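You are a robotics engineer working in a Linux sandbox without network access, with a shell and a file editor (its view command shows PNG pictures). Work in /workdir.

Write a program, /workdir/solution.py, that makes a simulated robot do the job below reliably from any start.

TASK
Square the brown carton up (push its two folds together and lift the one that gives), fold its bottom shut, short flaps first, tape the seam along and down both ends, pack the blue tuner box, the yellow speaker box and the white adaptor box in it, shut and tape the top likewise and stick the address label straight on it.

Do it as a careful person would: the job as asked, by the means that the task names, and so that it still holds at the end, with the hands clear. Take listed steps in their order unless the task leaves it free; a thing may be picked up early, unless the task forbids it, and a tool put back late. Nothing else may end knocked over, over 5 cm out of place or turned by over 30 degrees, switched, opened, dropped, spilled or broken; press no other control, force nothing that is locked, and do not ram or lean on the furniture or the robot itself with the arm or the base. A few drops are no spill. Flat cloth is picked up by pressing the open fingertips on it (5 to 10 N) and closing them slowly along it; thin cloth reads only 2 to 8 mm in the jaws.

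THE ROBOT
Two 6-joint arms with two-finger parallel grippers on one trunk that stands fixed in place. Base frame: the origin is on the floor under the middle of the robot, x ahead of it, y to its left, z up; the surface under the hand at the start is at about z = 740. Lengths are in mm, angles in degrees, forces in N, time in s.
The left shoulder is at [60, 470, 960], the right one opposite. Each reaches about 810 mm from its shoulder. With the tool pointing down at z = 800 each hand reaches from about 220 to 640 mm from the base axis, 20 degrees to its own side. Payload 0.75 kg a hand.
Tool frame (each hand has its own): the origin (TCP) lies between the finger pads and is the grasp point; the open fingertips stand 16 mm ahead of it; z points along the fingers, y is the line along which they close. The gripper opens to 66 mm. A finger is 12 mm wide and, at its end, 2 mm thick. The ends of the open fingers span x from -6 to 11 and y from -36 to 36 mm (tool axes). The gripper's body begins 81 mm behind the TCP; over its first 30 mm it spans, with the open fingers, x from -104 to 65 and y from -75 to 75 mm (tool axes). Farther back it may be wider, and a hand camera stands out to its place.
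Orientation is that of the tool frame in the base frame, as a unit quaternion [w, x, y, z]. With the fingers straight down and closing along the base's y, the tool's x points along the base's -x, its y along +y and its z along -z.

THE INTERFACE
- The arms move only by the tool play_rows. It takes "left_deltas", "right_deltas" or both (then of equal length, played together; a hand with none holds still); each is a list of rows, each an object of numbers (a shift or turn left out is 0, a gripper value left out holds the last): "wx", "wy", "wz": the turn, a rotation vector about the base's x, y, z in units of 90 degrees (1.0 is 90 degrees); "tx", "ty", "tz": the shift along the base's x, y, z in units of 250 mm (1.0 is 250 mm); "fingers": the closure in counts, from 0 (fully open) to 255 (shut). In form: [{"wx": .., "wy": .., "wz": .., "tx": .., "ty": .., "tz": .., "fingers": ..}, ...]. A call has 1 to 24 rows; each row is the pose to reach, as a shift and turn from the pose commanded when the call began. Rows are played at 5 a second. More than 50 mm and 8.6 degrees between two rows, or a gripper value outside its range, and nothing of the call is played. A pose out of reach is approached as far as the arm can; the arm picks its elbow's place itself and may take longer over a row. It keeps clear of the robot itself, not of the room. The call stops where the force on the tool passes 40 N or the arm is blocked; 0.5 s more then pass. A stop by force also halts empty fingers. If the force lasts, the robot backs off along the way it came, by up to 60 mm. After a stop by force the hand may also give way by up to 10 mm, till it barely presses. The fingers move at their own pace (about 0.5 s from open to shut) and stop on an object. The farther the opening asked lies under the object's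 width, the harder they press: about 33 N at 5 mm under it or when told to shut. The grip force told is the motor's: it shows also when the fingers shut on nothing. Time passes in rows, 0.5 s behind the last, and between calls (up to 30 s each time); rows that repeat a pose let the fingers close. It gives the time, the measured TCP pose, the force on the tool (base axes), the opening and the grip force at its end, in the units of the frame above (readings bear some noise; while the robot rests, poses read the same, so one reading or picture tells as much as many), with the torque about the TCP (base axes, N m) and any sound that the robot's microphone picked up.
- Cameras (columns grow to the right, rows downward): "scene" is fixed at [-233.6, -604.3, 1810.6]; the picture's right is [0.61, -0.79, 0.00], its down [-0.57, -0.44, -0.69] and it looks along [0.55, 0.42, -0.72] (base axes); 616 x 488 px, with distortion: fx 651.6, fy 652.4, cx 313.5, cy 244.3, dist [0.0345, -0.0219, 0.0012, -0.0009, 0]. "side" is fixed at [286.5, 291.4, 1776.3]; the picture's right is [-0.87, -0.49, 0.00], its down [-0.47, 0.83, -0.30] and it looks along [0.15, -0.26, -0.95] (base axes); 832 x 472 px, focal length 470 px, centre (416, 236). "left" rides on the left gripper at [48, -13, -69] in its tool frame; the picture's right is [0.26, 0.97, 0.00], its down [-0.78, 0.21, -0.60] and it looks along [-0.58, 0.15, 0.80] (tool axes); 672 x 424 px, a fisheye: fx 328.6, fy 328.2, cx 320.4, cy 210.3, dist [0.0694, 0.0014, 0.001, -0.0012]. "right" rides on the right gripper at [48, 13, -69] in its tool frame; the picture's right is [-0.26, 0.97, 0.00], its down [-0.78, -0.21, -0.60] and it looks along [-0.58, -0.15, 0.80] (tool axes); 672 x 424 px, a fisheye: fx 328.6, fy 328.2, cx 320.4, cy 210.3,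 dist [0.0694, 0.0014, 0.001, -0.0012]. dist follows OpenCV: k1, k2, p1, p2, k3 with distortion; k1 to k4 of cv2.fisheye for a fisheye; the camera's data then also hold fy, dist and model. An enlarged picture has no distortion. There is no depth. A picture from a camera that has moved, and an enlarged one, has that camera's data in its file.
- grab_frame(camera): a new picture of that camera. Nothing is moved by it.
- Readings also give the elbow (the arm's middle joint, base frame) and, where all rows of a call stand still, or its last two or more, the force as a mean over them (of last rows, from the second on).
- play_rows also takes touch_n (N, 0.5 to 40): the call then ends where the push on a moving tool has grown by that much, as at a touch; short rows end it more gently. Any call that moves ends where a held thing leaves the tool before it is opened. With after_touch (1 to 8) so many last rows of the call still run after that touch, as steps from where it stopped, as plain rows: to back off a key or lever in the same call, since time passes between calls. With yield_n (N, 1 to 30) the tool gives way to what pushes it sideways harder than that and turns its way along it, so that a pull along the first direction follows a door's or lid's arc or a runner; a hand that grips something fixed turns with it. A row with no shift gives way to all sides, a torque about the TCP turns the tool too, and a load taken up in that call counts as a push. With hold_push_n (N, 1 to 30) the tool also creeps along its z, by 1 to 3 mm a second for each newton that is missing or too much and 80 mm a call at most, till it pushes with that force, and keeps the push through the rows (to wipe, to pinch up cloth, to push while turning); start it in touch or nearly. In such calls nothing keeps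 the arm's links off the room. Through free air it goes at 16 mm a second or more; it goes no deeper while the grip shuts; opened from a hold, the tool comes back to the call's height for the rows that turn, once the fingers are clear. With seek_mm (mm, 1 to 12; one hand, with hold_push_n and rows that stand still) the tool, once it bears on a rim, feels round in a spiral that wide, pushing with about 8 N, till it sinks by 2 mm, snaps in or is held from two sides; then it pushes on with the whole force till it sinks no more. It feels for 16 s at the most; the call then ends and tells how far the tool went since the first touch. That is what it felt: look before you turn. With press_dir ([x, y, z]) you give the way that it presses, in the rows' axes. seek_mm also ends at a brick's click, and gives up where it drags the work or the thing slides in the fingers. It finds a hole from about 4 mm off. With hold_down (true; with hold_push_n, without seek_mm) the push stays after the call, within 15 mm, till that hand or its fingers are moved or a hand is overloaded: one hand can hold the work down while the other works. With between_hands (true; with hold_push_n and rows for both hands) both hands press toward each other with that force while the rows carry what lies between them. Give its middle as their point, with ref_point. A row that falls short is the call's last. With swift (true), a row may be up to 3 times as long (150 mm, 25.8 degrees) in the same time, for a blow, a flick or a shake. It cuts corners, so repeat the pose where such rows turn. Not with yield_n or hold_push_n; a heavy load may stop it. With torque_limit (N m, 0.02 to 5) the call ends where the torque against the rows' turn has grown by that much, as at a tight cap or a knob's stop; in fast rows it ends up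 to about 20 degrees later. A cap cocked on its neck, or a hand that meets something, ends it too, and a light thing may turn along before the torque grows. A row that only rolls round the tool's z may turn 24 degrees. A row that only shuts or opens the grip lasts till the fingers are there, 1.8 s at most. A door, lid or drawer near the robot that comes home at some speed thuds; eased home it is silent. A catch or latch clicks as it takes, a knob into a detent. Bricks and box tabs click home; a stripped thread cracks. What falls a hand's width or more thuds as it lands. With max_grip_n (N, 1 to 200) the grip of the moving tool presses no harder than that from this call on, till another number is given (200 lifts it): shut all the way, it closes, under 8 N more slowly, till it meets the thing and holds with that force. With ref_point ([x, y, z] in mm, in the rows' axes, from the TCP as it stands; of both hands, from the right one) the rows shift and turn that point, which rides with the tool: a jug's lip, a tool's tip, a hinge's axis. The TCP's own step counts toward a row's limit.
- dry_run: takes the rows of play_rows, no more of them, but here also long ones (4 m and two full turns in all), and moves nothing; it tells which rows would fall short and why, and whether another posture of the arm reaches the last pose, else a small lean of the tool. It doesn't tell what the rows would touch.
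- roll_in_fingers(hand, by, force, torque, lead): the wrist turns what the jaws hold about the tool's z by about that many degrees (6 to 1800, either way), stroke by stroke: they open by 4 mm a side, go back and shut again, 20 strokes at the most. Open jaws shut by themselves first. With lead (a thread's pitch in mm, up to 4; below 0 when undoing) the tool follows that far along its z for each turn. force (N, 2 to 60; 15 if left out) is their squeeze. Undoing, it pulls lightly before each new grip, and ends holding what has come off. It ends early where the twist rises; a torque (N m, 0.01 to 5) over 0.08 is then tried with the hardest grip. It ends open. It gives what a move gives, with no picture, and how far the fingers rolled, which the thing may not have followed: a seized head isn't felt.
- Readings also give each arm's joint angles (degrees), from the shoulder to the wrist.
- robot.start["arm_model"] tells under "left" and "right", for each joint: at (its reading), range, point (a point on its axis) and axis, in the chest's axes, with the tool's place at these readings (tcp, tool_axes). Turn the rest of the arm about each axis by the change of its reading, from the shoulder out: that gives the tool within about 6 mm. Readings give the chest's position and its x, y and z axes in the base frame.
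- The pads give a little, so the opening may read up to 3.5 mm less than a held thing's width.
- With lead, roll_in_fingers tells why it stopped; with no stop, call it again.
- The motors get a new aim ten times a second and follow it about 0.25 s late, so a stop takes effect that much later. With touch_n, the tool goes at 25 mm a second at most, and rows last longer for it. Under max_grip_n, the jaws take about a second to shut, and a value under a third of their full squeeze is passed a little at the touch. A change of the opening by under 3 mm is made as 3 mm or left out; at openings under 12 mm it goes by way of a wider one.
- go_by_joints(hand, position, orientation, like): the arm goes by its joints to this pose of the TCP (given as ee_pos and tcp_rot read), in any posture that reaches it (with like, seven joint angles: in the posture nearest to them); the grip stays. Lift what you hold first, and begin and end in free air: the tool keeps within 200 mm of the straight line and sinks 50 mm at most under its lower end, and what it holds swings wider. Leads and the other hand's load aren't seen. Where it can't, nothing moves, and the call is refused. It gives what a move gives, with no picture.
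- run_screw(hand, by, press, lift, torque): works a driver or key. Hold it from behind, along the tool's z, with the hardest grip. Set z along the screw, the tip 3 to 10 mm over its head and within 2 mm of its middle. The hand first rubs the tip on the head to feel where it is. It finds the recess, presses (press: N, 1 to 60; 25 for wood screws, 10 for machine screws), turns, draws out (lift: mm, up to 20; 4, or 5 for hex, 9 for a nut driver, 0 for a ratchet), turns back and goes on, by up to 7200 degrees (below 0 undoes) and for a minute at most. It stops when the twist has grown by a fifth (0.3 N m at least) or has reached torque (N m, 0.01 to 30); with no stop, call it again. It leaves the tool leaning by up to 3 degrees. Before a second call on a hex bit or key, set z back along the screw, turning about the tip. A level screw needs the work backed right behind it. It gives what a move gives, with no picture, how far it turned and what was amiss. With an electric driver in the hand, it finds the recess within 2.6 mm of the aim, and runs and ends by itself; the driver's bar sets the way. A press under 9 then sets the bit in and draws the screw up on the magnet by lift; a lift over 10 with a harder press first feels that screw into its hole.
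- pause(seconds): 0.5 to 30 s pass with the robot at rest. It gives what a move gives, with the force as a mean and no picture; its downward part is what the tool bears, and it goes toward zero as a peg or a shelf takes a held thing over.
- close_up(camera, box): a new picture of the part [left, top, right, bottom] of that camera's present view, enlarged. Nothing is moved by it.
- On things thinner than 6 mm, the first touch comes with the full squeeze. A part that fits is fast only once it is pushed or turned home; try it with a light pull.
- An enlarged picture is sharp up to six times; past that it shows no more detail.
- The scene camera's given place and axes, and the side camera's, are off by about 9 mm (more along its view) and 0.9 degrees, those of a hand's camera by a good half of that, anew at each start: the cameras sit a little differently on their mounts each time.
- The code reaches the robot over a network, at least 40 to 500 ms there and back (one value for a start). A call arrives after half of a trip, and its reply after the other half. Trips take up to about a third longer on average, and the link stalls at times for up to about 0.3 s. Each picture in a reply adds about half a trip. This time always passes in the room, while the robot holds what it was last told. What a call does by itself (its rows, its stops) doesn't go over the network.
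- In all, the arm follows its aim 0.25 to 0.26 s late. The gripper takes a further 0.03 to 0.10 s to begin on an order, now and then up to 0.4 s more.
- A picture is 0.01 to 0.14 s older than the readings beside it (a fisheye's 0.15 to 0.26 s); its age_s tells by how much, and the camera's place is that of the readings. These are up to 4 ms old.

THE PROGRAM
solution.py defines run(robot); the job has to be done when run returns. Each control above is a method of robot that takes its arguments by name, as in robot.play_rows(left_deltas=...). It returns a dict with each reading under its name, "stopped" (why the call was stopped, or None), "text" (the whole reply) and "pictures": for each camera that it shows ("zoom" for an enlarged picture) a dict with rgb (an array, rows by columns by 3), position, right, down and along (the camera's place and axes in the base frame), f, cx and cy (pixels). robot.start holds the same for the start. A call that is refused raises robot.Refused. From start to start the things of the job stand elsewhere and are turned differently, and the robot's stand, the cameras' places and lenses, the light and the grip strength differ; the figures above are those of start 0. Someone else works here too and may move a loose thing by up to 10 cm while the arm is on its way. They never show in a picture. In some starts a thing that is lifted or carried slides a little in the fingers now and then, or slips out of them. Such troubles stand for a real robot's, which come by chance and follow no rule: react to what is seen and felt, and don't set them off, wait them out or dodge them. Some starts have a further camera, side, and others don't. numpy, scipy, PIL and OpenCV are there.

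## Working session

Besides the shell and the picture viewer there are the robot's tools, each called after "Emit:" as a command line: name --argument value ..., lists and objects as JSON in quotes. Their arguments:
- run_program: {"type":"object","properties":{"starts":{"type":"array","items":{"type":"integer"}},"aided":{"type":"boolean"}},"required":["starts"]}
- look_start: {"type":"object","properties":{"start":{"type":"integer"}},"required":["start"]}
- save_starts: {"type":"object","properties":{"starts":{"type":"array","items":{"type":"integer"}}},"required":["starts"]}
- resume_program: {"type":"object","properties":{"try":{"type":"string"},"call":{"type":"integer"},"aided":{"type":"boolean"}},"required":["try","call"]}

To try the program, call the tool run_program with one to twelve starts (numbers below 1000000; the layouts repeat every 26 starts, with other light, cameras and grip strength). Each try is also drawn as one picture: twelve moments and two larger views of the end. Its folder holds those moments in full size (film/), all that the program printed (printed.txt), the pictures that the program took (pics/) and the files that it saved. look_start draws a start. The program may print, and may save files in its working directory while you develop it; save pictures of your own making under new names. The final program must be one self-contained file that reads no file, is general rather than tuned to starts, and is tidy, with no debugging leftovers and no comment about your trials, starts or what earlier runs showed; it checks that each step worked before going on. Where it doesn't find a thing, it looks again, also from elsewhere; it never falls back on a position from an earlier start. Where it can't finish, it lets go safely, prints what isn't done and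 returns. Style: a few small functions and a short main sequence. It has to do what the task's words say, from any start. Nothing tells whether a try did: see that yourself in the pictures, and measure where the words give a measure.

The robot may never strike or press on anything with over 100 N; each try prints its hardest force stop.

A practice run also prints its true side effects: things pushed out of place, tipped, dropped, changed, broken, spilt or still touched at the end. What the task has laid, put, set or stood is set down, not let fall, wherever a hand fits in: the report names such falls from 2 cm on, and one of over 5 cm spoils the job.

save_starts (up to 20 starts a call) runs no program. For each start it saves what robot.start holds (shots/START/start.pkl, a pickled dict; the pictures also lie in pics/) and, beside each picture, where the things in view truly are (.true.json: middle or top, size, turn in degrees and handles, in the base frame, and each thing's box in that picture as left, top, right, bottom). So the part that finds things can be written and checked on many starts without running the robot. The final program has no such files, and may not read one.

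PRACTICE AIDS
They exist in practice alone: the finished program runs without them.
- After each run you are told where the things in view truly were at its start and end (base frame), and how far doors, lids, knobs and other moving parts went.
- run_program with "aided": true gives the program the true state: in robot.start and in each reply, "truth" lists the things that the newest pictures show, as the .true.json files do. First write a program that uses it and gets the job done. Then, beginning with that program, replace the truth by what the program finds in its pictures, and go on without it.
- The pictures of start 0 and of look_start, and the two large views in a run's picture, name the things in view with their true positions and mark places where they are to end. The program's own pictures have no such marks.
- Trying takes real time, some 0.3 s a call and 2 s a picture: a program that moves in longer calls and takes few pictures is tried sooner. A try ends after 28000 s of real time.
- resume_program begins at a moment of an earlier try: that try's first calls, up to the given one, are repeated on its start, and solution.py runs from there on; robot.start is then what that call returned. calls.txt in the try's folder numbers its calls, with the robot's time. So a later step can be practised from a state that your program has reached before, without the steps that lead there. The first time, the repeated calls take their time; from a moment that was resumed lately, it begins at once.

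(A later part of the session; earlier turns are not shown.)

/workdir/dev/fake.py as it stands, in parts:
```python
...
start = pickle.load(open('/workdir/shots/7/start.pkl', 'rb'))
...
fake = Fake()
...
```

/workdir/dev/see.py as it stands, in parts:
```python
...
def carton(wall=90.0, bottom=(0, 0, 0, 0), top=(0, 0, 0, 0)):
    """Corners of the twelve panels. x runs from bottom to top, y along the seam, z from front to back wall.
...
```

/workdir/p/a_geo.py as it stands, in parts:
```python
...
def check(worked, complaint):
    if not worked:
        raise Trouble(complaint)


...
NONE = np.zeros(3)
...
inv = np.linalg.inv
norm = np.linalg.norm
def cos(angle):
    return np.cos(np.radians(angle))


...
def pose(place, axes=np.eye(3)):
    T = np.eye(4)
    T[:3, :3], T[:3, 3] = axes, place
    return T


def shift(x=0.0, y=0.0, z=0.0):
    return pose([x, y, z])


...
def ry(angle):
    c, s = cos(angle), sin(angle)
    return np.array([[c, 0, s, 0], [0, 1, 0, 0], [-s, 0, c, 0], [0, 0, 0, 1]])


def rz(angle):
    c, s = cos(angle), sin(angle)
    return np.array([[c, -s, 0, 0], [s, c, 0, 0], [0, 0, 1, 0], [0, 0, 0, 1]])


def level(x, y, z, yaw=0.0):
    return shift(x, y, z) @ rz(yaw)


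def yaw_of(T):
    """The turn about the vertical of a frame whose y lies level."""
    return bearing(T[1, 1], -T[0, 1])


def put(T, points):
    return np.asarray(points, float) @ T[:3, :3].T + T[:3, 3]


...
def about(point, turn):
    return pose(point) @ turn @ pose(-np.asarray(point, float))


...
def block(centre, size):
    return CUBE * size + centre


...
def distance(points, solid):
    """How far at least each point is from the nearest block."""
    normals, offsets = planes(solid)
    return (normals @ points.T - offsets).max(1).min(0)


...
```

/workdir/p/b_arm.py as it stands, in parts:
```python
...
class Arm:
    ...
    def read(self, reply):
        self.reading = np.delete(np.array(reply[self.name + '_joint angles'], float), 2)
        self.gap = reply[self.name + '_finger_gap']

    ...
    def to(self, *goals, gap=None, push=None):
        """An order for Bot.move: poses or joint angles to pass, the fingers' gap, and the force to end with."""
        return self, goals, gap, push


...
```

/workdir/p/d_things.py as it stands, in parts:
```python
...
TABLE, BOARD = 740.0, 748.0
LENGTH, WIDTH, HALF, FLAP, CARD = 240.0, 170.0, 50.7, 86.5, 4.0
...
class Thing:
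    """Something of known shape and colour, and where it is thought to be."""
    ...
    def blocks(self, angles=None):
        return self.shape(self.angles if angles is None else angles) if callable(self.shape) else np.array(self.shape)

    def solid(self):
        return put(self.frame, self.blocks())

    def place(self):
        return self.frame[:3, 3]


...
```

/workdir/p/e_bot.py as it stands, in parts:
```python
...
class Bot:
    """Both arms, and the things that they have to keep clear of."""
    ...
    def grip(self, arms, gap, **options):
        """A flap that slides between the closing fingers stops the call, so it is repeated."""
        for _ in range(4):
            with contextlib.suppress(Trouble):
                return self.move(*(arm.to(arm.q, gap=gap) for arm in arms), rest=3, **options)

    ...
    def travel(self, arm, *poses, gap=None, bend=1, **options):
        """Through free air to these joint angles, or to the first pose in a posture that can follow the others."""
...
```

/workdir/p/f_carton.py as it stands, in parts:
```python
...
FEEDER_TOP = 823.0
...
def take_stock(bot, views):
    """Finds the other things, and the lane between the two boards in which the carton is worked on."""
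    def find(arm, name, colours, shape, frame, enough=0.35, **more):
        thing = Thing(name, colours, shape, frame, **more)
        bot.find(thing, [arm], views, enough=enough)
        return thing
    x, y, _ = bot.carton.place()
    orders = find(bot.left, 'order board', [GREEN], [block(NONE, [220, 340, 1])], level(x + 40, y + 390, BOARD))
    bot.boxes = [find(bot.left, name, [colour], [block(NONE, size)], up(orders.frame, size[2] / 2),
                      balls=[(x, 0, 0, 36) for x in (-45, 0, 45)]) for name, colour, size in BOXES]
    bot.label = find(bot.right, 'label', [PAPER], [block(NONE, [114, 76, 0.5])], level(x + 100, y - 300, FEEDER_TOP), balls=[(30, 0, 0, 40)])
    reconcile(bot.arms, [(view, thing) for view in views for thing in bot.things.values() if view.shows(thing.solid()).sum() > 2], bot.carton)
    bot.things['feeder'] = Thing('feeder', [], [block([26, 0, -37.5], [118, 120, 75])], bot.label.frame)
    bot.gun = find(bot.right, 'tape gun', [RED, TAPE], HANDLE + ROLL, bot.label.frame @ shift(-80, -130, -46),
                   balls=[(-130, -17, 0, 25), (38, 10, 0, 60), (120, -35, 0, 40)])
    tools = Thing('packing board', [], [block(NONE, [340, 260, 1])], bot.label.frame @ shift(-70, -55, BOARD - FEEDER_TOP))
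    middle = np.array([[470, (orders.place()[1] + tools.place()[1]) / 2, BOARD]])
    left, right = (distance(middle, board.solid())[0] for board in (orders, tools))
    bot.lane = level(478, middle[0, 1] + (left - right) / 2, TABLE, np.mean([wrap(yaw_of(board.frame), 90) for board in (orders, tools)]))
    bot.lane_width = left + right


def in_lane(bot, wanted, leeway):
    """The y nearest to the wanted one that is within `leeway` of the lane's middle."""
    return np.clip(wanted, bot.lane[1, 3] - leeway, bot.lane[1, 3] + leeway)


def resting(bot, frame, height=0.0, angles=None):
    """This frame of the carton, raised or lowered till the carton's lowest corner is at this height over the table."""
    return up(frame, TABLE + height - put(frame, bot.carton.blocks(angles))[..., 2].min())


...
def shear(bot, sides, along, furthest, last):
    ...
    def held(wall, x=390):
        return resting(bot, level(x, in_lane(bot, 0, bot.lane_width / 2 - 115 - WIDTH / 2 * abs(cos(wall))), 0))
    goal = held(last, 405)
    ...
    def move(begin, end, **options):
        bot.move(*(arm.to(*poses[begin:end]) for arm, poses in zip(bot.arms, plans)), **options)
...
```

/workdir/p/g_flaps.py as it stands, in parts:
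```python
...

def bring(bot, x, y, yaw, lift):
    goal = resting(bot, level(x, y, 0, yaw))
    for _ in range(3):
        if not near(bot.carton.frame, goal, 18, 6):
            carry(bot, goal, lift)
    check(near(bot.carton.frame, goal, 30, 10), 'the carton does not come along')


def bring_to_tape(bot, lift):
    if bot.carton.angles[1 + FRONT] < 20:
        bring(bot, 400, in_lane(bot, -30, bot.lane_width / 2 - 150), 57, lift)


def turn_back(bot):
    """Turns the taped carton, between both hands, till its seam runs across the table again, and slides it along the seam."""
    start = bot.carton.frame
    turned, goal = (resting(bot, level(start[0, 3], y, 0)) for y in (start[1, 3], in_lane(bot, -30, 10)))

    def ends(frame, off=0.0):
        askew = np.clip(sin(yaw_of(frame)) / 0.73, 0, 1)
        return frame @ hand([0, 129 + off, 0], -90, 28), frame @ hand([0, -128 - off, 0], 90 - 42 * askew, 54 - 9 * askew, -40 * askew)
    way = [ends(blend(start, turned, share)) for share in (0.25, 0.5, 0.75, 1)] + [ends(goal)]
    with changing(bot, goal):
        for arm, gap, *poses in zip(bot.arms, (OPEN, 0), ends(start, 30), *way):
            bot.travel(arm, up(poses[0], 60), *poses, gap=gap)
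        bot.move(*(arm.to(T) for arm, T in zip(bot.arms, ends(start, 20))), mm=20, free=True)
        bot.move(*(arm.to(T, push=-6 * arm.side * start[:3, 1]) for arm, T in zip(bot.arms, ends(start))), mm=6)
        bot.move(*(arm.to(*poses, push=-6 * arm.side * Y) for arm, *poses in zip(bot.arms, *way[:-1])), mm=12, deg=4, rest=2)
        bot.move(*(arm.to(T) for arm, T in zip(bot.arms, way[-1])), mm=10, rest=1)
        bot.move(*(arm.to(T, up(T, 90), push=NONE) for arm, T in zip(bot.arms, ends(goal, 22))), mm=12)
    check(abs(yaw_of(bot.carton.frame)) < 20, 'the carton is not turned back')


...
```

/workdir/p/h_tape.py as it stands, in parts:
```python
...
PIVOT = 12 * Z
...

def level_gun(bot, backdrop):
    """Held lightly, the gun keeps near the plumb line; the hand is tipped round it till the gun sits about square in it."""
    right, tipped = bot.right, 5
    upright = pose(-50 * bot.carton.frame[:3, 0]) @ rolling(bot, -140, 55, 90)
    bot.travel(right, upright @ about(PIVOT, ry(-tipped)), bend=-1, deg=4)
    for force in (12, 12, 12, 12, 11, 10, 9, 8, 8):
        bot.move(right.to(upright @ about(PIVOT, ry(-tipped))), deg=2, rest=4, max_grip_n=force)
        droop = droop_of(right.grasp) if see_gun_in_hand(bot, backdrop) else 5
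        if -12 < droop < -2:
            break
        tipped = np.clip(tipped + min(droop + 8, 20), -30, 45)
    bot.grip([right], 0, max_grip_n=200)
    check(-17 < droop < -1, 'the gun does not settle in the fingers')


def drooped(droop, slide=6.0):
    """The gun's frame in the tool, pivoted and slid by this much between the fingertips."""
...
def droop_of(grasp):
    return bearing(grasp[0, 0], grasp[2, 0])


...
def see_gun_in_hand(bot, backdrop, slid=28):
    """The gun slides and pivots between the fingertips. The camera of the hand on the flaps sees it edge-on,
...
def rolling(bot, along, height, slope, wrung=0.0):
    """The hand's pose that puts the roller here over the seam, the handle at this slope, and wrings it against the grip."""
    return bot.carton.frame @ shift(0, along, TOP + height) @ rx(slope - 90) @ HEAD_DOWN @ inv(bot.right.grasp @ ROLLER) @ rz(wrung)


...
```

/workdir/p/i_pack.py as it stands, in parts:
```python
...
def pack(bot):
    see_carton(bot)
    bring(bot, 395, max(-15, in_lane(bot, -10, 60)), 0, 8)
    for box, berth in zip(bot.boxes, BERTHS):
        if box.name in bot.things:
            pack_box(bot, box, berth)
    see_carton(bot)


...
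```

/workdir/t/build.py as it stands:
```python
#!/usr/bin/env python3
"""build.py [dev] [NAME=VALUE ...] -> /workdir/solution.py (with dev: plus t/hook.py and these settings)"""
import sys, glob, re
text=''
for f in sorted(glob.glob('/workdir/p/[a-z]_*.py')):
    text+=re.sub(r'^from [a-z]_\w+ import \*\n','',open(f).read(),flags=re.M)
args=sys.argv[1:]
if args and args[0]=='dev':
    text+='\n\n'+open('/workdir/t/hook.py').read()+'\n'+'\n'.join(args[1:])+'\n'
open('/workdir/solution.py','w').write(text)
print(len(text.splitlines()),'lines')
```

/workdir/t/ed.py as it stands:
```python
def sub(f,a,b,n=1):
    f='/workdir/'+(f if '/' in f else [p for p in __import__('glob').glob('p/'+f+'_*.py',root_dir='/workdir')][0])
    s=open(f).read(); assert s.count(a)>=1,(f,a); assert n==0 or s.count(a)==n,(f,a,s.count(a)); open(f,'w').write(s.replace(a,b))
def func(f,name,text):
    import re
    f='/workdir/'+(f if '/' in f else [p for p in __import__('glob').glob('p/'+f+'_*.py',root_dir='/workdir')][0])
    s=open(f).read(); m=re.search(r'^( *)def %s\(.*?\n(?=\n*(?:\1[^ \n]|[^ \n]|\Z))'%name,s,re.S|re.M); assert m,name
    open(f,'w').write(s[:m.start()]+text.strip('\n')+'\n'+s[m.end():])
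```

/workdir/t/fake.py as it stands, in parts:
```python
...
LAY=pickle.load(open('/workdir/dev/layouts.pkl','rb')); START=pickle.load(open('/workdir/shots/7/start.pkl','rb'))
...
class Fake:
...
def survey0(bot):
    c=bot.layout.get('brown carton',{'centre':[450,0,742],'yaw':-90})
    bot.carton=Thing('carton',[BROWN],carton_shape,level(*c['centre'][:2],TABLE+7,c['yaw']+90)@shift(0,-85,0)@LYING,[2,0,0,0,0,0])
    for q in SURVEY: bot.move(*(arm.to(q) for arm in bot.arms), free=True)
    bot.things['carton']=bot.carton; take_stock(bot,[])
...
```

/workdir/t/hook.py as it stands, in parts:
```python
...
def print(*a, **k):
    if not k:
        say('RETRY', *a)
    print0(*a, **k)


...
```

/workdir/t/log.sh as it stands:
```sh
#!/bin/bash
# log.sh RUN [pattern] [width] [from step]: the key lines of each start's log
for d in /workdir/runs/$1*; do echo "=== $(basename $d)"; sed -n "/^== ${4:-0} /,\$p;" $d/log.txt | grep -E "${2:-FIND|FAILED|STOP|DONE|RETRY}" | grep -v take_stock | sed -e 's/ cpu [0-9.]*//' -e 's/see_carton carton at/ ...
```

```bash
cd /workdir && bash t/log.sh 072_start28 "FIND|RETRY|PEEK|==" 210 10 | head -50; bash t/log.sh 072_start35 "FIND|RETRY|PEEK|==|take_box" 200 10 | head -40 | cut -c1-190; bash t/log.sh 072_start36 "FIND|RETRY|PEEK|==" 200 10 | head -12
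```

```text
=== 072_start28
== 10 pack from call 324 t 772
#328 pack/C [400 38 793] yaw 1.7 mv [0 0 0][0 0 0] [92 0 1 3 2 90] f 0.99 | te [0 -4 0] wall [88] b:- 90 90 91
#341 see/C [396 -11 793] yaw 0.3 mv [1 -1 0][0 0 0] [92 0 0 3 3 90] f 0.98 0.97 | te [-1 -4 0] wall [88] b:- 90 90 91
#343 pack/pack_box blue tuner box at [581 373 768] yaw -91.0 mv [-2 -2 0][0 0 0] [] f 0.87 | te [3 -4 0] yaw -0.0 tilt 0
#345 take_box/confirm blue tuner box at [582 372 768] yaw -91.1 mv [1 -1 0][0 0 0] [] f 1.00 | te [2 -3 0] yaw 0.1 tilt 0
#354 pack_box/confirm carton at [396 -10 793] yaw 0.3 mv [0 1 0][0 0 0] [92 0 0 2 2 90] f 1.00 | te [-1 -5 0] wall [88] b:90 90 90 -
#360 pack/pack_box yellow speaker box at [487 381 766] yaw -94.3 mv [-2 -2 0][0 0 0] [] f 0.90 | te [3 -4 0] yaw 0.3 tilt 0
#362 take_box/confirm yellow speaker box at [487 380 766] yaw -94.1 mv [0 -1 0][0 0 0] [] f 1.00 | te [3 -3 0] yaw 0.1 tilt 0
#371 pack_box/confirm carton at [396 -12 793] yaw -0.2 mv [0 -1 0][0 0 -1] [92 0 0 2 2 90] f 1.00 | te [0 -5 0] wall [88] b:90 90 90 -
#377 pack/pack_box white adaptor box at [387 388 772] yaw -97.5 mv [-1 -2 0][0 0 0] [] f 1.00 | te [3 -3 0] yaw -0.5 tilt 0
#379 take_box/confirm white adaptor box at [388 387 772] yaw -97.5 mv [0 -1 0][0 0 0] [] f 1.00 | te [2 -2 0] yaw -0.5 tilt 0
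#388 pack_box/confirm carton at [396 -13 793] yaw -0.2 mv [0 -1 0][0 0 -1] [92 0 0 2 2 90] f 0.98 | te [0 -4 0] wall [88] b:90 90 90 -
#396 pack/C [396 -13 793] yaw -0.0 mv [0 -2 0][0 0 0] [92 0 0 3 3 90] f 0.98 | te [-1 -4 0] wall [88] b:- 90 90 91
PEEK #397  te [-1 -4 0] wall [88] b:- 90 90 91
== 11 top_short_flaps from call 398 t 945
#408 see/C [397 -13 793] yaw -0.0 mv [0 1 0][0 0 0] [92 -1 50 3 63 90] f 0.88 0.79 | te [-1 -4 0] wall [88] b:- 90 90 91
#420 see/C [398 -15 793] yaw 0.4 mv [1 -2 0][0 0 0] [92 -1 50 3 99 90] f 0.92 0.91 | te [-1 -4 0] wall [88] b:- 90 90 90
PEEK #421  te [-1 -4 0] wall [88] b:- 90 90 90
== 12 top_long_flaps from call 422 t 996
#434 see/C [395 -9 793] yaw 24.9 mv [-5 16 0][0 0 -32] [92 1 50 2 100 90] f 0.93 0.94 | te [-1 -3 0] wall [88] b:- 90 90 90
#445 see/C [381 -9 793] yaw 34.8 mv [-19 16 0][0 0 -22] [92 0 50 1 99 90] f 0.86 0.87 | te [-1 -4 2] wall [88] b:90 90 - 90
#456 see/C [377 -9 793] yaw 36.4 mv [-23 16 0][0 0 -21] [92 0 51 1 99 90] f 0.90 0.91 | te [-1 -4 2] wall [88] b:90 90 - 90
RETRY top_long_flaps again: the carton does not come along
#467 see/C [375 -9 793] yaw 37.2 mv [-25 16 0][0 0 -20] [92 0 51 1 99 90] f 0.90 0.92 | te [0 -5 2] wall [88] b:90 90 - 90
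#478 see/C [399 -26 793] yaw 56.9 mv [-1 -1 0][0 0 0] [92 1 51 1 99 90] f 0.92 0.92 | te [0 -4 0] wall [88] b:90 90 90 -
#500 see_shut/C [398 -24 793] yaw 56.9 mv [-1 1 0][0 0 0] [93 88 88 88 88 90] f 0.91 0.55 | te [1 -4 0] wall [88] b:90 90 90 90
PEEK #501  te [1 -4 0] wall [88] b:90 90 90 90
== 13 tape from call 502 t 1175
#504 see_shut/C [398 -24 793] yaw 56.9 mv [0 0 0][0 0 0] [93 88 88 88 88 90] f 0.92 0.57 | te [1 -5 0] wall [88] b:90 90 90 90
#506 run_tape/take_gun tape gun at [481 -393 777] yaw -16.9 mv [5 -1 0][0 0 -1] [] f 0.74 | 
#509 take_gun/confirm tape gun at [482 -395 777] yaw -17.0 mv [0 -2 0][0 0 0] [] f 0.80 | te [-1 -2 0] yaw -0.0 tilt 0
#588 see/C [398 -24 793] yaw 57.0 mv [0 0 0][0 0 0] [93 90 88 89 88 90] f 0.89 0.72 | te [1 -4 0] wall [88] b:90 90 90 -
PEEK #589  te [1 -4 0] wall [88] b:90 90 90 -
== 14 stick_label from call 590 t 1361
#592 stick_label/peel_label label at [592 -293 823] yaw -16.2 mv [2 1 0][0 0 -1] [] f 1.00 | te [-1 -5 0] yaw 0.2 tilt 0
#617 see/C [399 -25 793] yaw 57.1 mv [1 -1 0][0 0 0] [93 90 88 89 88 90] f 0.88 | te [1 -4 0] wall [88] b:90 90 90 -
#621 stick_label label at [370 -56 845] yaw 147.6 mv [-4 7 0][0 0 1] [] f 1.00 | te [0 -3 0] yaw -0.6 tilt 0
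PEEK #622  te [1 -4 0] wall [88] b:90 90 - -
=== 072_start35
== 10 pack from call 316 t 764
#320 pack/C [397 49 793] yaw 2.5 mv [0 1 0][0 0 0] [91 1 0 2 2 90] f 0.85 | te [0 -2 0] wall [88] b:- 93 90 93
#333 see/C [394 -1 793] yaw 0.6 mv [-1 1 0][0 0 1] [91 5 0 3 2 90] f 0.84 0.84 | te [-2 -2 0] wall [88] b:- 93 90 92
#335 pack/pack_box blue tuner box at [648 381 768] yaw -87.5 mv [-2 -1 0][0 0 0] [] f 0.76 | te [-2 -1 0] yaw 0.5 tilt 0
#336 t805 take_box/travel l tip[643 382 832] e[0 -1 -1][0 0 0] gap65.8  
#337 take_box/confirm blue tuner box at [647 385 768] yaw -86.9 mv [-1 4 0][0 0 1] [] f 0.98 | te [-1 -5 0] yaw -0.1 tilt 0
#338 t807 pack_box/take_box l tip[640 370 806] e[-1 0 0][0 0 0] gap65.8  
#339 t809 pack_box/take_box l tip[650 353 771] e[0 0 1][0 0 0] gap65.8  
#340 t811 take_box/grip l tip[653 353 771] e[2 0 1][0 0 0] gap50.0  
#341 t813 take_box/grip l tip[653 353 771] e[2 0 1][0 0 0] gap50.0  
#342 t816 pack_box/take_box l tip[639 351 836] e[0 -1 1][0 0 0] gap49.8  
#347 pack_box/confirm carton at [394 -1 793] yaw 0.4 mv [0 1 0][0 0 0] [92 5 0 2 2 90] f 0.95 | te [-2 -2 0] wall [88] b:90 93 90 -
#353 pack/pack_box yellow speaker box at [553 382 766] yaw -90.7 mv [-2 -1 0][0 0 0] [] f 0.89 | te [-2 -1 0] yaw 0.7 tilt 0
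#354 t856 take_box/travel l tip[553 380 830] e[1 -1 1][0 0 0] gap65.6  
#355 take_box/confirm yellow speaker box at [554 380 766] yaw -90.4 mv [1 -3 0][0 0 0] [] f 1.00 | te [-3 1 0] yaw 0.4 tilt 0
#356 t858 pack_box/take_box l tip[552 394 802] e[-1 0 0][0 0 0] gap65.6  
#357 t860 pack_box/take_box l tip[554 408 772] e[0 -3 6][0 0 0] gap64.9  
#358 t863 take_box/grip l tip[551 412 764] e[-2 1 -2][0 0 0] gap0.0  
#359 t865 take_box/grip l tip[551 412 764] e[-1 2 -2][0 0 0] gap0.0  
RETRY pack again: the yellow speaker box is not in the fingers
#368 pack/C [393 -1 793] yaw 0.4 mv [-1 0 0][0 0 0] [92 7 0 2 2 90] f 0.92 | te [-1 -2 0] wall [88] b:- 90 90 92
#370 pack/pack_box yellow speaker box at [613 336 766] yaw -92.7 mv [60 -46 0][0 0 -2] [] f 0.23 0.90 | te [-2 0 0] yaw 0.7 tilt 0
#371 t888 take_box/travel l tip[613 338 830] e[0 1 1][0 0 0] gap65.8  
#372 take_box/confirm yellow speaker box at [612 339 766] yaw -92.6 mv [-1 3 0][0 0 0] [] f 1.00 | te [-1 -3 0] yaw 0.6 tilt 0
#373 t890 pack_box/take_box l tip[613 325 801] e[0 0 -1][0 0 0] gap65.8  
#374 t892 pack_box/take_box l tip[608 308 764] e[-3 0 -2][0 1 0] gap65.8  
#375 t894 take_box/grip l tip[610 307 764] e[-1 -1 -2][0 0 0] gap40.6  
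#376 t896 take_box/grip l tip[610 307 763] e[-1 -1 -3][0 0 0] gap40.6  
#377 t899 pack_box/take_box l tip[613 307 835] e[2 -1 4][0 0 0] gap40.6  
#382 pack_box/confirm carton at [394 -1 793] yaw 0.1 mv [0 0 0][0 0 0] [92 7 0 2 2 90] f 0.99 | te [-1 -2 0] wall [88] b:90 90 90 -
#388 pack/pack_box white adaptor box at [453 384 772] yaw -93.7 mv [-1 -1 0][0 0 0] [] f 1.00 | te [-1 -1 0] yaw -0.3 tilt 0
#389 t938 take_box/travel l tip[454 383 843] e[1 0 1][0 0 0] gap65.6  
#390 take_box/confirm white adaptor box at [454 381 772] yaw -93.5 mv [1 -3 0][0 0 0] [] f 1.00 | te [-2 2 0] yaw -0.5 tilt 0
#391 t940 pack_box/take_box l tip[453 396 815] e[-1 1 0][0 0 0] gap65.6  
#392 t942 pack_box/take_box l tip[454 412 778] e[-1 0 0][0 0 0] gap65.6  
#393 t944 take_box/grip l tip[454 413 777] e[-1 1 -1][0 0 0] gap52.9  
#394 t946 take_box/grip l tip[454 413 777] e[-1 1 -1][0 0 0] gap52.9  
#395 t948 pack_box/take_box l tip[455 413 842] e[0 1 -1][0 0 0] gap52.9  
#399 pack_box/confirm carton at [394 -1 793] yaw 0.1 mv [0 0 0][0 0 0] [92 7 0 2 1 90] f 0.97 | te [-1 -2 0] wall [88] b:90 90 90 -
=== 072_start36
== 10 pack from call 342 t 759
#346 pack/C [400 112 793] yaw 2.0 mv [0 0 0][0 0 0] [92 0 1 2 1 90] f 0.93 | te [4 -2 0] wall [88] b:- 93 90 96
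#359 see/C [393 60 793] yaw 0.3 mv [-2 1 0][0 0 0] [92 1 -1 2 2 90] f 0.96 0.95 | te [3 -1 0] wall [88] b:- 93 90 96
#361 pack/pack_box blue tuner box at [569 455 768] yaw 86.6 mv [0 -5 0][0 0 -1] [] f 0.45 0.80 | te [7 -2 0] yaw -0.6 tilt 0
#363 take_box/confirm blue tuner box at [527 411 768] yaw 83.4 mv [-42 -44 0][0 0 -3] [] f 0.21 0.89 | te [7 0 0] yaw -0.4 tilt 0
#365 take_box/confirm blue tuner box at [528 412 768] yaw 83.1 mv [1 1 0][0 0 0] [] f 0.65 0.45 0.35 | te [6 -1 0] yaw -0.1 tilt 0
RETRY pack again: the blue tuner box has been mv
#373 pack/C [393 60 793] yaw 0.3 mv [0 0 0][0 0 0] [92 3 0 2 2 90] f 0.96 | te [3 -1 0] wall [88] b:- 93 90 96
#375 pack/pack_box blue tuner box at [528 412 768] yaw 83.1 mv [0 0 0][0 0 0] [] f 0.42 0.65 0.42 | te [6 -1 0] yaw -0.1 tilt 0
#377 take_box/confirm blue tuner box at [527 412 768] yaw 83.2 mv [-1 0 0][0 0 0] [] f 1.00 | te [7 -1 0] yaw -0.2 tilt 0
#386 pack_box/confirm carton at [393 62 793] yaw 0.1 mv [0 2 0][0 0 0] [92 3 0 2 2 90] f 0.99 | te [3 -3 0] wall [88] b:90 93 90 -
```

View /workdir/runs/072_start28/film.png

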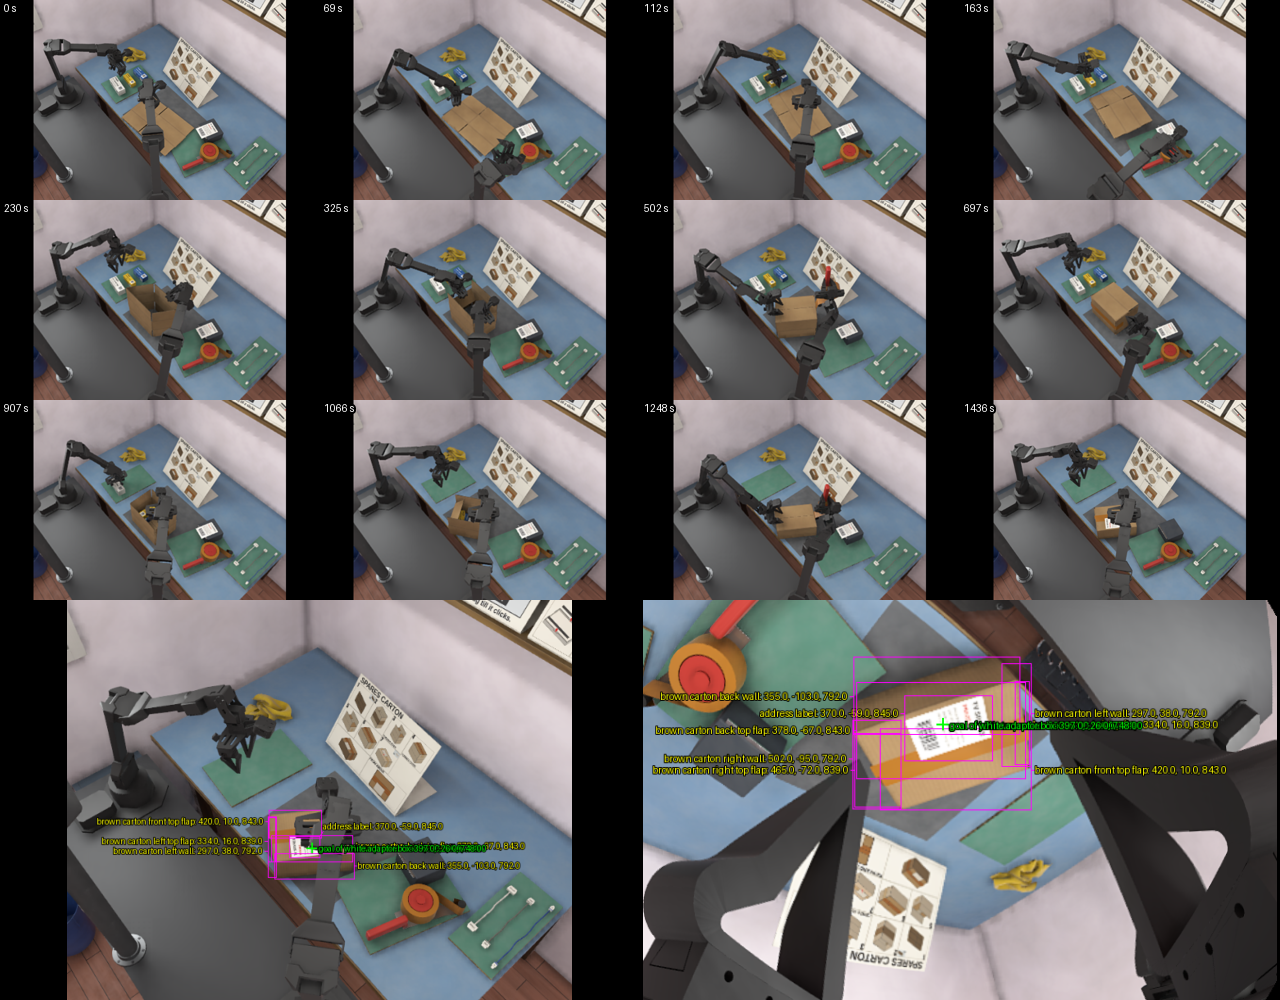

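```bash
cd /workdir && cat t/fake.py && cat t/ed.py && ls shots | head -40 | tr '\n' ' '
```

```text
"""Offline reach and clearance check on the 26 layouts: rows are followed exactly, finds give what is expected. fake.py [-v] [layouts]"""
import sys, pickle, os, traceback, time, glob, importlib
os.environ['OMP_NUM_THREADS']='1'
sys.path.insert(0,'/workdir/p')
names=[os.path.basename(f)[:-3] for f in sorted(glob.glob('/workdir/p/[a-z]_*.py'))]
MODS=[importlib.import_module(n) for n in names]
globals().update({k:v for k,v in vars(MODS[-1]).items() if not k.startswith('__')})
from multiprocessing import Pool
np.set_printoptions(precision=0,suppress=True,linewidth=200)
def patch(name,f):
    for m in MODS:
        if hasattr(m,name): setattr(m,name,f)
    globals()[name]=f
LAY=pickle.load(open('/workdir/dev/layouts.pkl','rb')); START=pickle.load(open('/workdir/shots/7/start.pkl','rb'))
VERBOSE='-v' in sys.argv
class Fake:
    class Refused(Exception): pass
    start=START
def check0(ok,c):
    if not ok and ('reach' in c or 'free way' in c): raise Trouble(c)
patch('attempt',lambda f,*a,**k:f(*a)); Bot.withdraw=lambda *a:None; patch('check',check0); patch('reconcile',lambda *a:None)
def where():
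    return '/'.join(f.name for f in traceback.extract_stack() if '/p/' in f.filename and f.name not in ('move','call','run','<genexpr>','<listcomp>','attempt','changing'))
def fake_call(bot,control,arms,**kw):
    bot.heard+=['rip','rip']; bot.calls+=1; bot.time+=0.9+0.2*len(kw.get(arms[0].name+'_deltas',[0]*8))
    for a in arms:
        a.reading=a.q-a.offset
        rows=kw.get(a.name+'_deltas',[{}])
        if 'fingers' in rows[-1]: a.gap=max(1.5,OPEN*(1-rows[-1]['fingers']/255))
        if a.holds: a.gap=30
    for a in arms:
        path=np.array(a.__dict__.pop('lastpath',[a.q])); balls=np.array([a.balls(q) for q in path]); P=balls[...,:3].reshape(-1,3); R=balls[...,3].ravel()
        out={}
        for n,t in bot.things.items():
            if t is not a.holds and n!='carton': out[n]=(distance(P,t.solid())-R).min()
        big=np.tile(np.arange(balls.shape[1])>=6,len(path))
        if 'carton' in bot.things: out['carton']=(distance(P[big],bot.carton.solid())-R[big]).min()
        out['table']=(P[big,2]-R[big]).min()-740; out['body']=(distance(P,ROOM[1:])-R).min()
        o=bot.other(a).balls(bot.other(a).q); out['arm']=(norm(balls[-1,:,None,:3]-o[:,:3],axis=2)-o[:,3]-balls[-1,:,3:]).min()
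        out['card']=(distance(P,np.array([block([720,0,850],[120,1200,220])]))-R).min()
        mom=max(abs(sum(a.torques(q)[:2])[1]) for q in path); q5=np.abs(path[:,4]).min()
        w=where(); bot.notes.append((w,a.name,out,mom,q5))
        if VERBOSE: print('#%d t%.0f %s n%d %s q %s mom %.1f q5 %.0f'%(bot.calls,bot.time,w,len(path),a.name[0],a.q,mom,q5),{k:round(v) for k,v in out.items() if v<10})
Bot.call=fake_call
rows0=Arm.rows
def rows(a,path,pushes,gap):
    a.lastpath=path; return rows0(a,path,pushes,gap)
Arm.rows=rows
Arm.check_command=lambda a:None
def look(bot,arm): bot.time+=0.5; return type('V',(),dict(like=lambda s,*c:np.zeros((424,672))))()
Bot.look=look
def see_gun0(bot,b,**k):
    note_grasp(bot.right,drooped(float(os.environ.get('DROOP',-7)),float(os.environ.get('SLIDE',6))+6.5*bool(k))); return True
patch('feel_gun_in_hand',lambda b:None)
patch('see_gun_in_hand',see_gun0)
def true_frame(bot,thing):
    L=bot.layout; lab=L['address label']; F=level(*lab['centre'],lab['yaw']+90)
    if thing.name=='label': return F
    if thing.name=='tape gun':
        g=L.get('red tape gun'); return level(*g['centre'],g['yaw']) if g else F@shift(-81,-127,-46)
    if thing.name=='order board':
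        g=L.get('order board')
        if g: return level(*g['centre'][:2],748,g['yaw'])
        g=L['yellow speaker box']; return level(*g['centre'][:2],748,g['yaw'])
    g=L[thing.name]; return level(*g['centre'],g['yaw'])
def find(bot,thing,arms,views=None,offsets=VANTAGES,*a,**k):
    if views is None: bot.look_at(arms,thing.place(),offsets[0])
    if thing.name!='carton' and thing.name not in bot.things: thing.frame=true_frame(bot,thing)
    bot.things[thing.name]=thing
    return [None]
Bot.find=find
def survey0(bot):
    c=bot.layout.get('brown carton',{'centre':[450,0,742],'yaw':-90})
    bot.carton=Thing('carton',[BROWN],carton_shape,level(*c['centre'][:2],TABLE+7,c['yaw']+90)@shift(0,-85,0)@LYING,[2,0,0,0,0,0])
    for q in SURVEY: bot.move(*(arm.to(q) for arm in bot.arms), free=True)
    bot.things['carton']=bot.carton; take_stock(bot,[])
pf=press_folds
def press0(bot,F,force):
    return pf(bot,F,force) or True
patch('press_folds',press0)
posture0=Arm.follow
def posture(a,poses,bend=1):
    q=posture0(a,poses,bend)
    if q is None and 'vantage' not in where(): a.failed=poses,bend
    return q
Arm.follow=posture
def why(bot):
    out=''
    for a in bot.arms:
        if not hasattr(a,'failed'): continue
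        poses,bend=a.failed; q=np.array([0,0,90,0,90*bend,0.]); out+='\n   '+a.name[0]
        for T in poses:
            n=a.ik(T,q); out+=' far%.0f'%norm(put(T,-HAND*Z)-a.shoulder) if n is None else ' '+str(n.round().astype(int)).replace('  ',' ').replace('  ',' ')
            q=q if n is None else n
    return out
def one(k):
    bot=Bot(Fake()); bot.layout=LAY[k]; bot.calls=0; bot.time=0; bot.notes=[]; msg=''; t0=time.time()
    for a in bot.arms: a.offset=np.random.RandomState(k+a.side+1).randn(6)*[.7,.7,.7,1.5,1.5,1.5]; a.give_in()
    for step in STEPS:
        [a.__dict__.pop('failed',0) for a in bot.arms]
        try: (survey0 if step is survey else step)(bot)
        except Trouble as e:
            msg+=' FAIL %s: %s;'%('/'.join('%s:%d'%(f.name,f.lineno) for f in traceback.extract_tb(e.__traceback__) if '/p/' in f.filename),e)
            if '-w' in sys.argv: msg+=why(bot)
            break
    return k,'%2d lane %s w%.0f calls %d t %.0f cpu %.0f'%(k,bot.lane[1,3].round(),bot.lane_width,bot.calls,bot.time,time.time()-t0)+msg,bot.notes
if __name__=='__main__':
    ks=[int(a) for a in sys.argv[1:] if a.isdigit()] or range(26); worst={}
    for k,s,notes in (map if VERBOSE else Pool(2).imap)(one,ks):
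        print(s)
        for w,h,out,mom,q5 in notes:
            for n,v in list(out.items())+[('moment',(12-mom)*10),('q5',q5-10)]:
                if v<0: worst.setdefault((w,h,n),{}); worst[w,h,n][k]=min(worst[w,h,n].get(k,0),v)
    if '-q' not in sys.argv:
        for key,d in worst.items(): k=min(d,key=d.get); print('%-60s %s %-20s worst %.0f (%d) in %s'%(key[0][-60:],key[1][0],key[2],d[k],k,len(d) if len(d)>5 else {a:round(b) for a,b in d.items()}))
def sub(f,a,b,n=1):
    f='/workdir/'+(f if '/' in f else [p for p in __import__('glob').glob('p/'+f+'_*.py',root_dir='/workdir')][0])
    s=open(f).read(); assert s.count(a)>=1,(f,a); assert n==0 or s.count(a)==n,(f,a,s.count(a)); open(f,'w').write(s.replace(a,b))
def func(f,name,text):
    import re
    f='/workdir/'+(f if '/' in f else [p for p in __import__('glob').glob('p/'+f+'_*.py',root_dir='/workdir')][0])
    s=open(f).read(); m=re.search(r'^( *)def %s\(.*?\n(?=\n*(?:\1[^ \n]|[^ \n]|\Z))'%name,s,re.S|re.M); assert m,name
    open(f,'w').write(s[:m.start()]+text.strip('\n')+'\n'+s[m.end():])
0 1 10 11 12 13 14 15 16 17 18 19 2 20 21 22 23 24 25 3 4 5 6 7 8 9 
```

```bash
cd /workdir && cat > /tmp/lane.py <<'E'
import sys; sys.argv=['x']
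exec(open('/workdir/t/fake.py').read().split("if __name__=='__main__'")[0])
for k in range(26):
    bot=Bot(Fake()); bot.layout=LAY[k]; bot.calls=0; bot.time=0; bot.notes=[]
    survey0(bot)
    o=bot.things['order board']; t=Thing('packing board', [], [block(NONE, [340, 260, 1])], bot.label.frame @ shift(-70, -55, BOARD - FEEDER_TOP))
    def d(th,x,y):
        p=put(inv(th.frame),[x,y,BOARD])[:2]; return norm(np.maximum(np.abs(p)-np.ptp(th.blocks()[0],axis=0)[:2]/2,0))
    y=in_lane(bot,-30,bot.lane_width/2-150)
    ys=np.arange(-300,300,1.); ok=[v for v in ys if min(d(o,400,v),d(t,400,v))>=153 and t.place()[1]<v<o.place()[1]]
    tb=LAY[k].get('packing board')
    print(k,'lane %.0f w %.0f yaw %.0f | y %.0f dl %.0f dr %.0f | free %s..%s'%(bot.lane[1,3],bot.lane_width,yaw_of(bot.lane),y,d(o,400,y),d(t,400,y),ok[0],ok[-1]), 'tool yaw %.0f'%yaw_of(t.frame), (np.array(tb['centre'])-t.place(),tb.get('size')) if tb else '')
E
python3 /tmp/lane.py
```

```text
0 lane -98 w 460 yaw 1 | y -30 dl 161 dr 299 | free -176.0..-22.0 tool yaw 1 (array([ 0., -1., -4.]), [260.0, 340.0, 8.0])
1 lane 40 w 460 yaw -0 | y -30 dl 300 dr 160 | free -37.0..117.0 tool yaw -0 
2 lane 45 w 443 yaw -10 | y -27 dl 299 dr 134 | free -7.0..119.0 tool yaw -16 (array([ 0., -0., -4.]), [260.0, 340.0, 8.0])
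3 lane -42 w 455 yaw 0 | y -30 dl 211 dr 236 | free -113.0..27.0 tool yaw -3 
4 lane -45 w 490 yaw -2 | y -30 dl 235 dr 260 | free -137.0..52.0 tool yaw -0 (array([ 0.,  0., -4.]), [260.0, 340.0, 8.0])
5 lane -94 w 483 yaw 0 | y -30 dl 177 dr 305 | free -182.0..-7.0 tool yaw -0 (array([ 1.,  0., -4.]), [260.0, 340.0, 8.0])
6 lane 45 w 444 yaw 0 | y -27 dl 294 dr 151 | free -25.0..114.0 tool yaw 1 
7 lane -33 w 482 yaw -2 | y -30 dl 236 dr 238 | free -115.0..53.0 tool yaw -5 
8 lane 61 w 454 yaw 2 | y -15 dl 289 dr 141 | free -3.0..122.0 tool yaw -8 
9 lane 58 w 431 yaw -4 | y -7 dl 282 dr 142 | free 4.0..121.0 tool yaw -7 (array([-1.,  0., -4.]), [260.0, 340.0, 8.0])
10 lane 117 w 476 yaw -6 | y 29 dl 334 dr 143 | free 39.0..210.0 tool yaw -6 (array([ 0.,  0., -4.]), [260.0, 340.0, 8.0])
11 lane 51 w 482 yaw 0 | y -30 dl 322 dr 160 | free -37.0..139.0 tool yaw -0 
12 lane 2 w 457 yaw 6 | y -30 dl 248 dr 198 | free -74.0..66.0 tool yaw 1 
13 lane -25 w 504 yaw -2 | y -30 dl 257 dr 243 | free -120.0..74.0 tool yaw -3 (array([-0., -1., -4.]), [260.0, 340.0, 8.0])
14 lane 1 w 482 yaw 0 | y -30 dl 271 dr 210 | free -87.0..87.0 tool yaw -0 (array([ 0.,  0., -4.]), [260.0, 340.0, 8.0])
15 lane -108 w 465 yaw -2 | y -30 dl 160 dr 310 | free -187.0..-24.0 tool yaw -0 
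16 lane -83 w 480 yaw -2 | y -30 dl 187 dr 287 | free -164.0..3.0 tool yaw -5 
17 lane -118 w 443 yaw -0 | y -47 dl 150 dr 293 | free -187.0..-50.0 tool yaw -0 (array([ 0.,  0., -4.]), [260.0, 340.0, 8.0])
18 lane 47 w 458 yaw -5 | y -30 dl 313 dr 149 | free -25.0..130.0 tool yaw -3 (array([ 1.,  0., -4.]), [260.0, 340.0, 8.0])
19 lane 105 w 474 yaw 4 | y 18 dl 313 dr 149 | free 22.0..179.0 tool yaw -1 (array([-0., -1., -4.]), [260.0, 340.0, 8.0])
20 lane 52 w 484 yaw -0 | y -30 dl 324 dr 160 | free -37.0..141.0 tool yaw -0 
21 lane -52 w 452 yaw 2 | y -30 dl 196 dr 245 | free -122.0..13.0 tool yaw -2 (array([-0., -0., -4.]), [260.0, 340.0, 8.0])
22 lane -38 w 456 yaw -6 | y -30 dl 229 dr 231 | free -108.0..46.0 tool yaw -4 
23 lane 4 w 466 yaw -4 | y -30 dl 278 dr 200 | free -77.0..96.0 tool yaw 1 
24 lane -10 w 460 yaw -0 | y -30 dl 250 dr 210 | free -87.0..67.0 tool yaw -0 
25 lane -10 w 460 yaw -0 | y -30 dl 250 dr 210 | free -87.0..67.0 tool yaw -0 
```

```bash
cd /workdir && cp -r p p_bak_0945 && cat > /tmp/e.py <<'E'
import sys; sys.path.insert(0,'/workdir/t')
from ed import *
sub('f',"""    bot.lane_width = left + right
""","""    bot.lane_width, bot.boards = left + right, np.concatenate([orders.solid(), tools.solid()])
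""")
sub('f','''def resting(bot''','''def off_boards(bot, x, wanted, room):
    """The level frame nearest to the wanted y that is this far from both boards, or else as far as can be."""
    places = np.linspace([x, wanted, BOARD], [x, bot.lane[1, 3], BOARD], 60)
    return pose(places[np.minimum(distance(places, bot.boards), room).argmax()])


def resting(bot''')
sub('f',"""        return resting(bot, level(x, in_lane(bot, 0, bot.lane_width / 2 - 115 - WIDTH / 2 * abs(cos(wall))), 0))""",
"""        return resting(bot, off_boards(bot, x, 0, 115 + WIDTH / 2 * abs(cos(wall))))""")
sub('g','''def bring(bot, x, y, yaw, lift):
    goal = resting(bot, level(x, y, 0, yaw))
''','''def bring(bot, place, lift):
    goal = resting(bot, place)
''')
sub('g',"bring(bot, 400, in_lane(bot, -30, bot.lane_width / 2 - 150), 57, lift)","bring(bot, off_boards(bot, 400, -30, 149) @ rz(57), lift)")
sub('i',"bring(bot, 395, max(-15, in_lane(bot, -10, 60)), 0, 8)","bring(bot, shift(395, max(-15, in_lane(bot, -10, 60))), 8)")
func('h','level_gun','''
def level_gun(bot, backdrop):
    """Held lightly, the gun keeps near the plumb line; the hand is tipped round it till the gun sits about square in it."""
    right, tipped, force = bot.right, 5, 12
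    upright = pose(-50 * bot.carton.frame[:3, 0]) @ rolling(bot, -140, 55, 90)
    bot.travel(right, upright @ about(PIVOT, ry(-tipped)), bend=-1, deg=4)
    for _ in range(18):
        bot.move(right.to(upright @ about(PIVOT, ry(-tipped))), deg=2, rest=4, max_grip_n=force)
        droop = droop_of(right.grasp) if see_gun_in_hand(bot, backdrop) else 5
        if -14 < droop < -2:
            break
        before, tipped = tipped, np.clip(tipped + min(droop + 7, 20), -25, 45)
        force = max(force - (tipped == before), 7)
    bot.grip([right], 0, max_grip_n=200)
    check(-17 < droop < -1, 'the gun does not settle in the fingers')
''')
E
python3 /tmp/e.py && time python3 t/fake.py | grep -E "FAIL|moment|lane" | cut -c1-170 && DROOP=-13 python3 t/fake.py 10 19 17 15 9 8 2 | grep -E "FAIL|moment"
```

```text
 0 lane -98.0 w460 calls 432 t 1301 cpu 10
 1 lane 40.0 w460 calls 419 t 1255 cpu 10
 2 lane 45.0 w443 calls 426 t 1278 cpu 10
 3 lane -42.0 w455 calls 429 t 1279 cpu 10
 4 lane -45.0 w490 calls 429 t 1286 cpu 9
 5 lane -94.0 w483 calls 428 t 1282 cpu 9
 6 lane 45.0 w444 calls 427 t 1281 cpu 10
 7 lane -33.0 w482 calls 428 t 1276 cpu 10
 8 lane 61.0 w454 calls 427 t 1281 cpu 11
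 9 lane 58.0 w431 calls 428 t 1281 cpu 11
10 lane 117.0 w476 calls 431 t 1294 cpu 10
11 lane 51.0 w482 calls 429 t 1286 cpu 11
12 lane 2.0 w457 calls 416 t 1242 cpu 10
13 lane -25.0 w504 calls 428 t 1275 cpu 10
14 lane 1.0 w482 calls 416 t 1249 cpu 10
15 lane -108.0 w465 calls 431 t 1294 cpu 10
16 lane -83.0 w480 calls 430 t 1290 cpu 10
17 lane -118.0 w443 calls 430 t 1288 cpu 10
18 lane 47.0 w458 calls 427 t 1282 cpu 10
19 lane 105.0 w474 calls 431 t 1295 cpu 10
20 lane 52.0 w484 calls 428 t 1285 cpu 10
21 lane -52.0 w452 calls 430 t 1279 cpu 11
22 lane -38.0 w456 calls 428 t 1272 cpu 11
23 lane 4.0 w466 calls 416 t 1249 cpu 10
24 lane -10.0 w460 calls 414 t 1252 cpu 10
25 lane -10.0 w460 calls 414 t 1252 cpu 10
tape/run_tape/tape_last_end/roll                             r moment               worst -2 (10) in {10: -2}
tape/run_tape/tape_last_end/tape_end/roll                    r moment               worst -2 (10) in {10: -2}
tape/run_tape/tape_first_end/roll                            r moment               worst -0 (10) in {10: 0}
tape/run_tape/tape_last_end/roll                             r moment               worst -2 (10) in {10: -2}
tape/run_tape/tape_last_end/tape_end/roll                    r moment               worst -2 (10) in {10: -2}
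real	2m14.139s
user	4m22.182s
sys	0m0.653s
```

```bash
cd /workdir && cat > /tmp/e.py <<'E'
import sys; sys.path.insert(0,'/workdir/t')
from ed import *
sub('f','''def in_lane(bot, wanted, leeway):
    """The y nearest to the wanted one that is within `leeway` of the lane's middle."""
    return np.clip(wanted, bot.lane[1, 3] - leeway, bot.lane[1, 3] + leeway)


''','')
func('f','off_boards','''
def in_lane(bot, x, y, room):
    """The frame nearest to this place that is so far from both boards, or else as far as can be."""
    places = np.linspace([x, y, BOARD], [x, bot.lane[1, 3], BOARD], 60)
    return pose(places[np.minimum(distance(places, bot.boards), room).argmax()])
''')
sub('f','off_boards(','in_lane(')
sub('g','off_boards(bot, 400, -30, 149)','in_lane(bot, 400, -30, 144)')
sub('g',"""    start = bot.carton.frame
    turned, goal = (resting(bot, level(start[0, 3], y, 0)) for y in (start[1, 3], in_lane(bot, -30, 10)))""","""    start, middle = bot.carton.frame, bot.lane[1, 3]
    turned, goal = (resting(bot, shift(start[0, 3], y)) for y in (start[1, 3], np.clip(-30, middle - 10, middle + 10)))""")
sub('i',"shift(395, max(-15, in_lane(bot, -10, 60)))","shift(395, max(-15, in_lane(bot, 395, -10, 165)[1, 3]))")
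E
python3 /tmp/e.py && time python3 t/fake.py 10 19 17 15 9 8 2 0 | grep -E "FAIL|moment|lane" | cut -c1-170; python3 t/build.py dev TRIES=4
```

```text
10 lane 117.0 w476 calls 432 t 1297 cpu 10
19 lane 105.0 w474 calls 431 t 1296 cpu 10
17 lane -118.0 w443 calls 430 t 1289 cpu 10
15 lane -108.0 w465 calls 431 t 1294 cpu 11
 9 lane 58.0 w431 calls 427 t 1279 cpu 10
 8 lane 61.0 w454 calls 427 t 1280 cpu 11
 2 lane 45.0 w443 calls 426 t 1275 cpu 10
 0 lane -98.0 w460 calls 432 t 1301 cpu 11
tape/run_tape/tape_last_end/roll                             r moment               worst -1 (10) in {10: -1}
tape/run_tape/tape_last_end/tape_end/roll                    r moment               worst -1 (10) in {10: -1}
1945 lines
real	0m42.598s
user	1m22.653s
sys	0m0.291s
```

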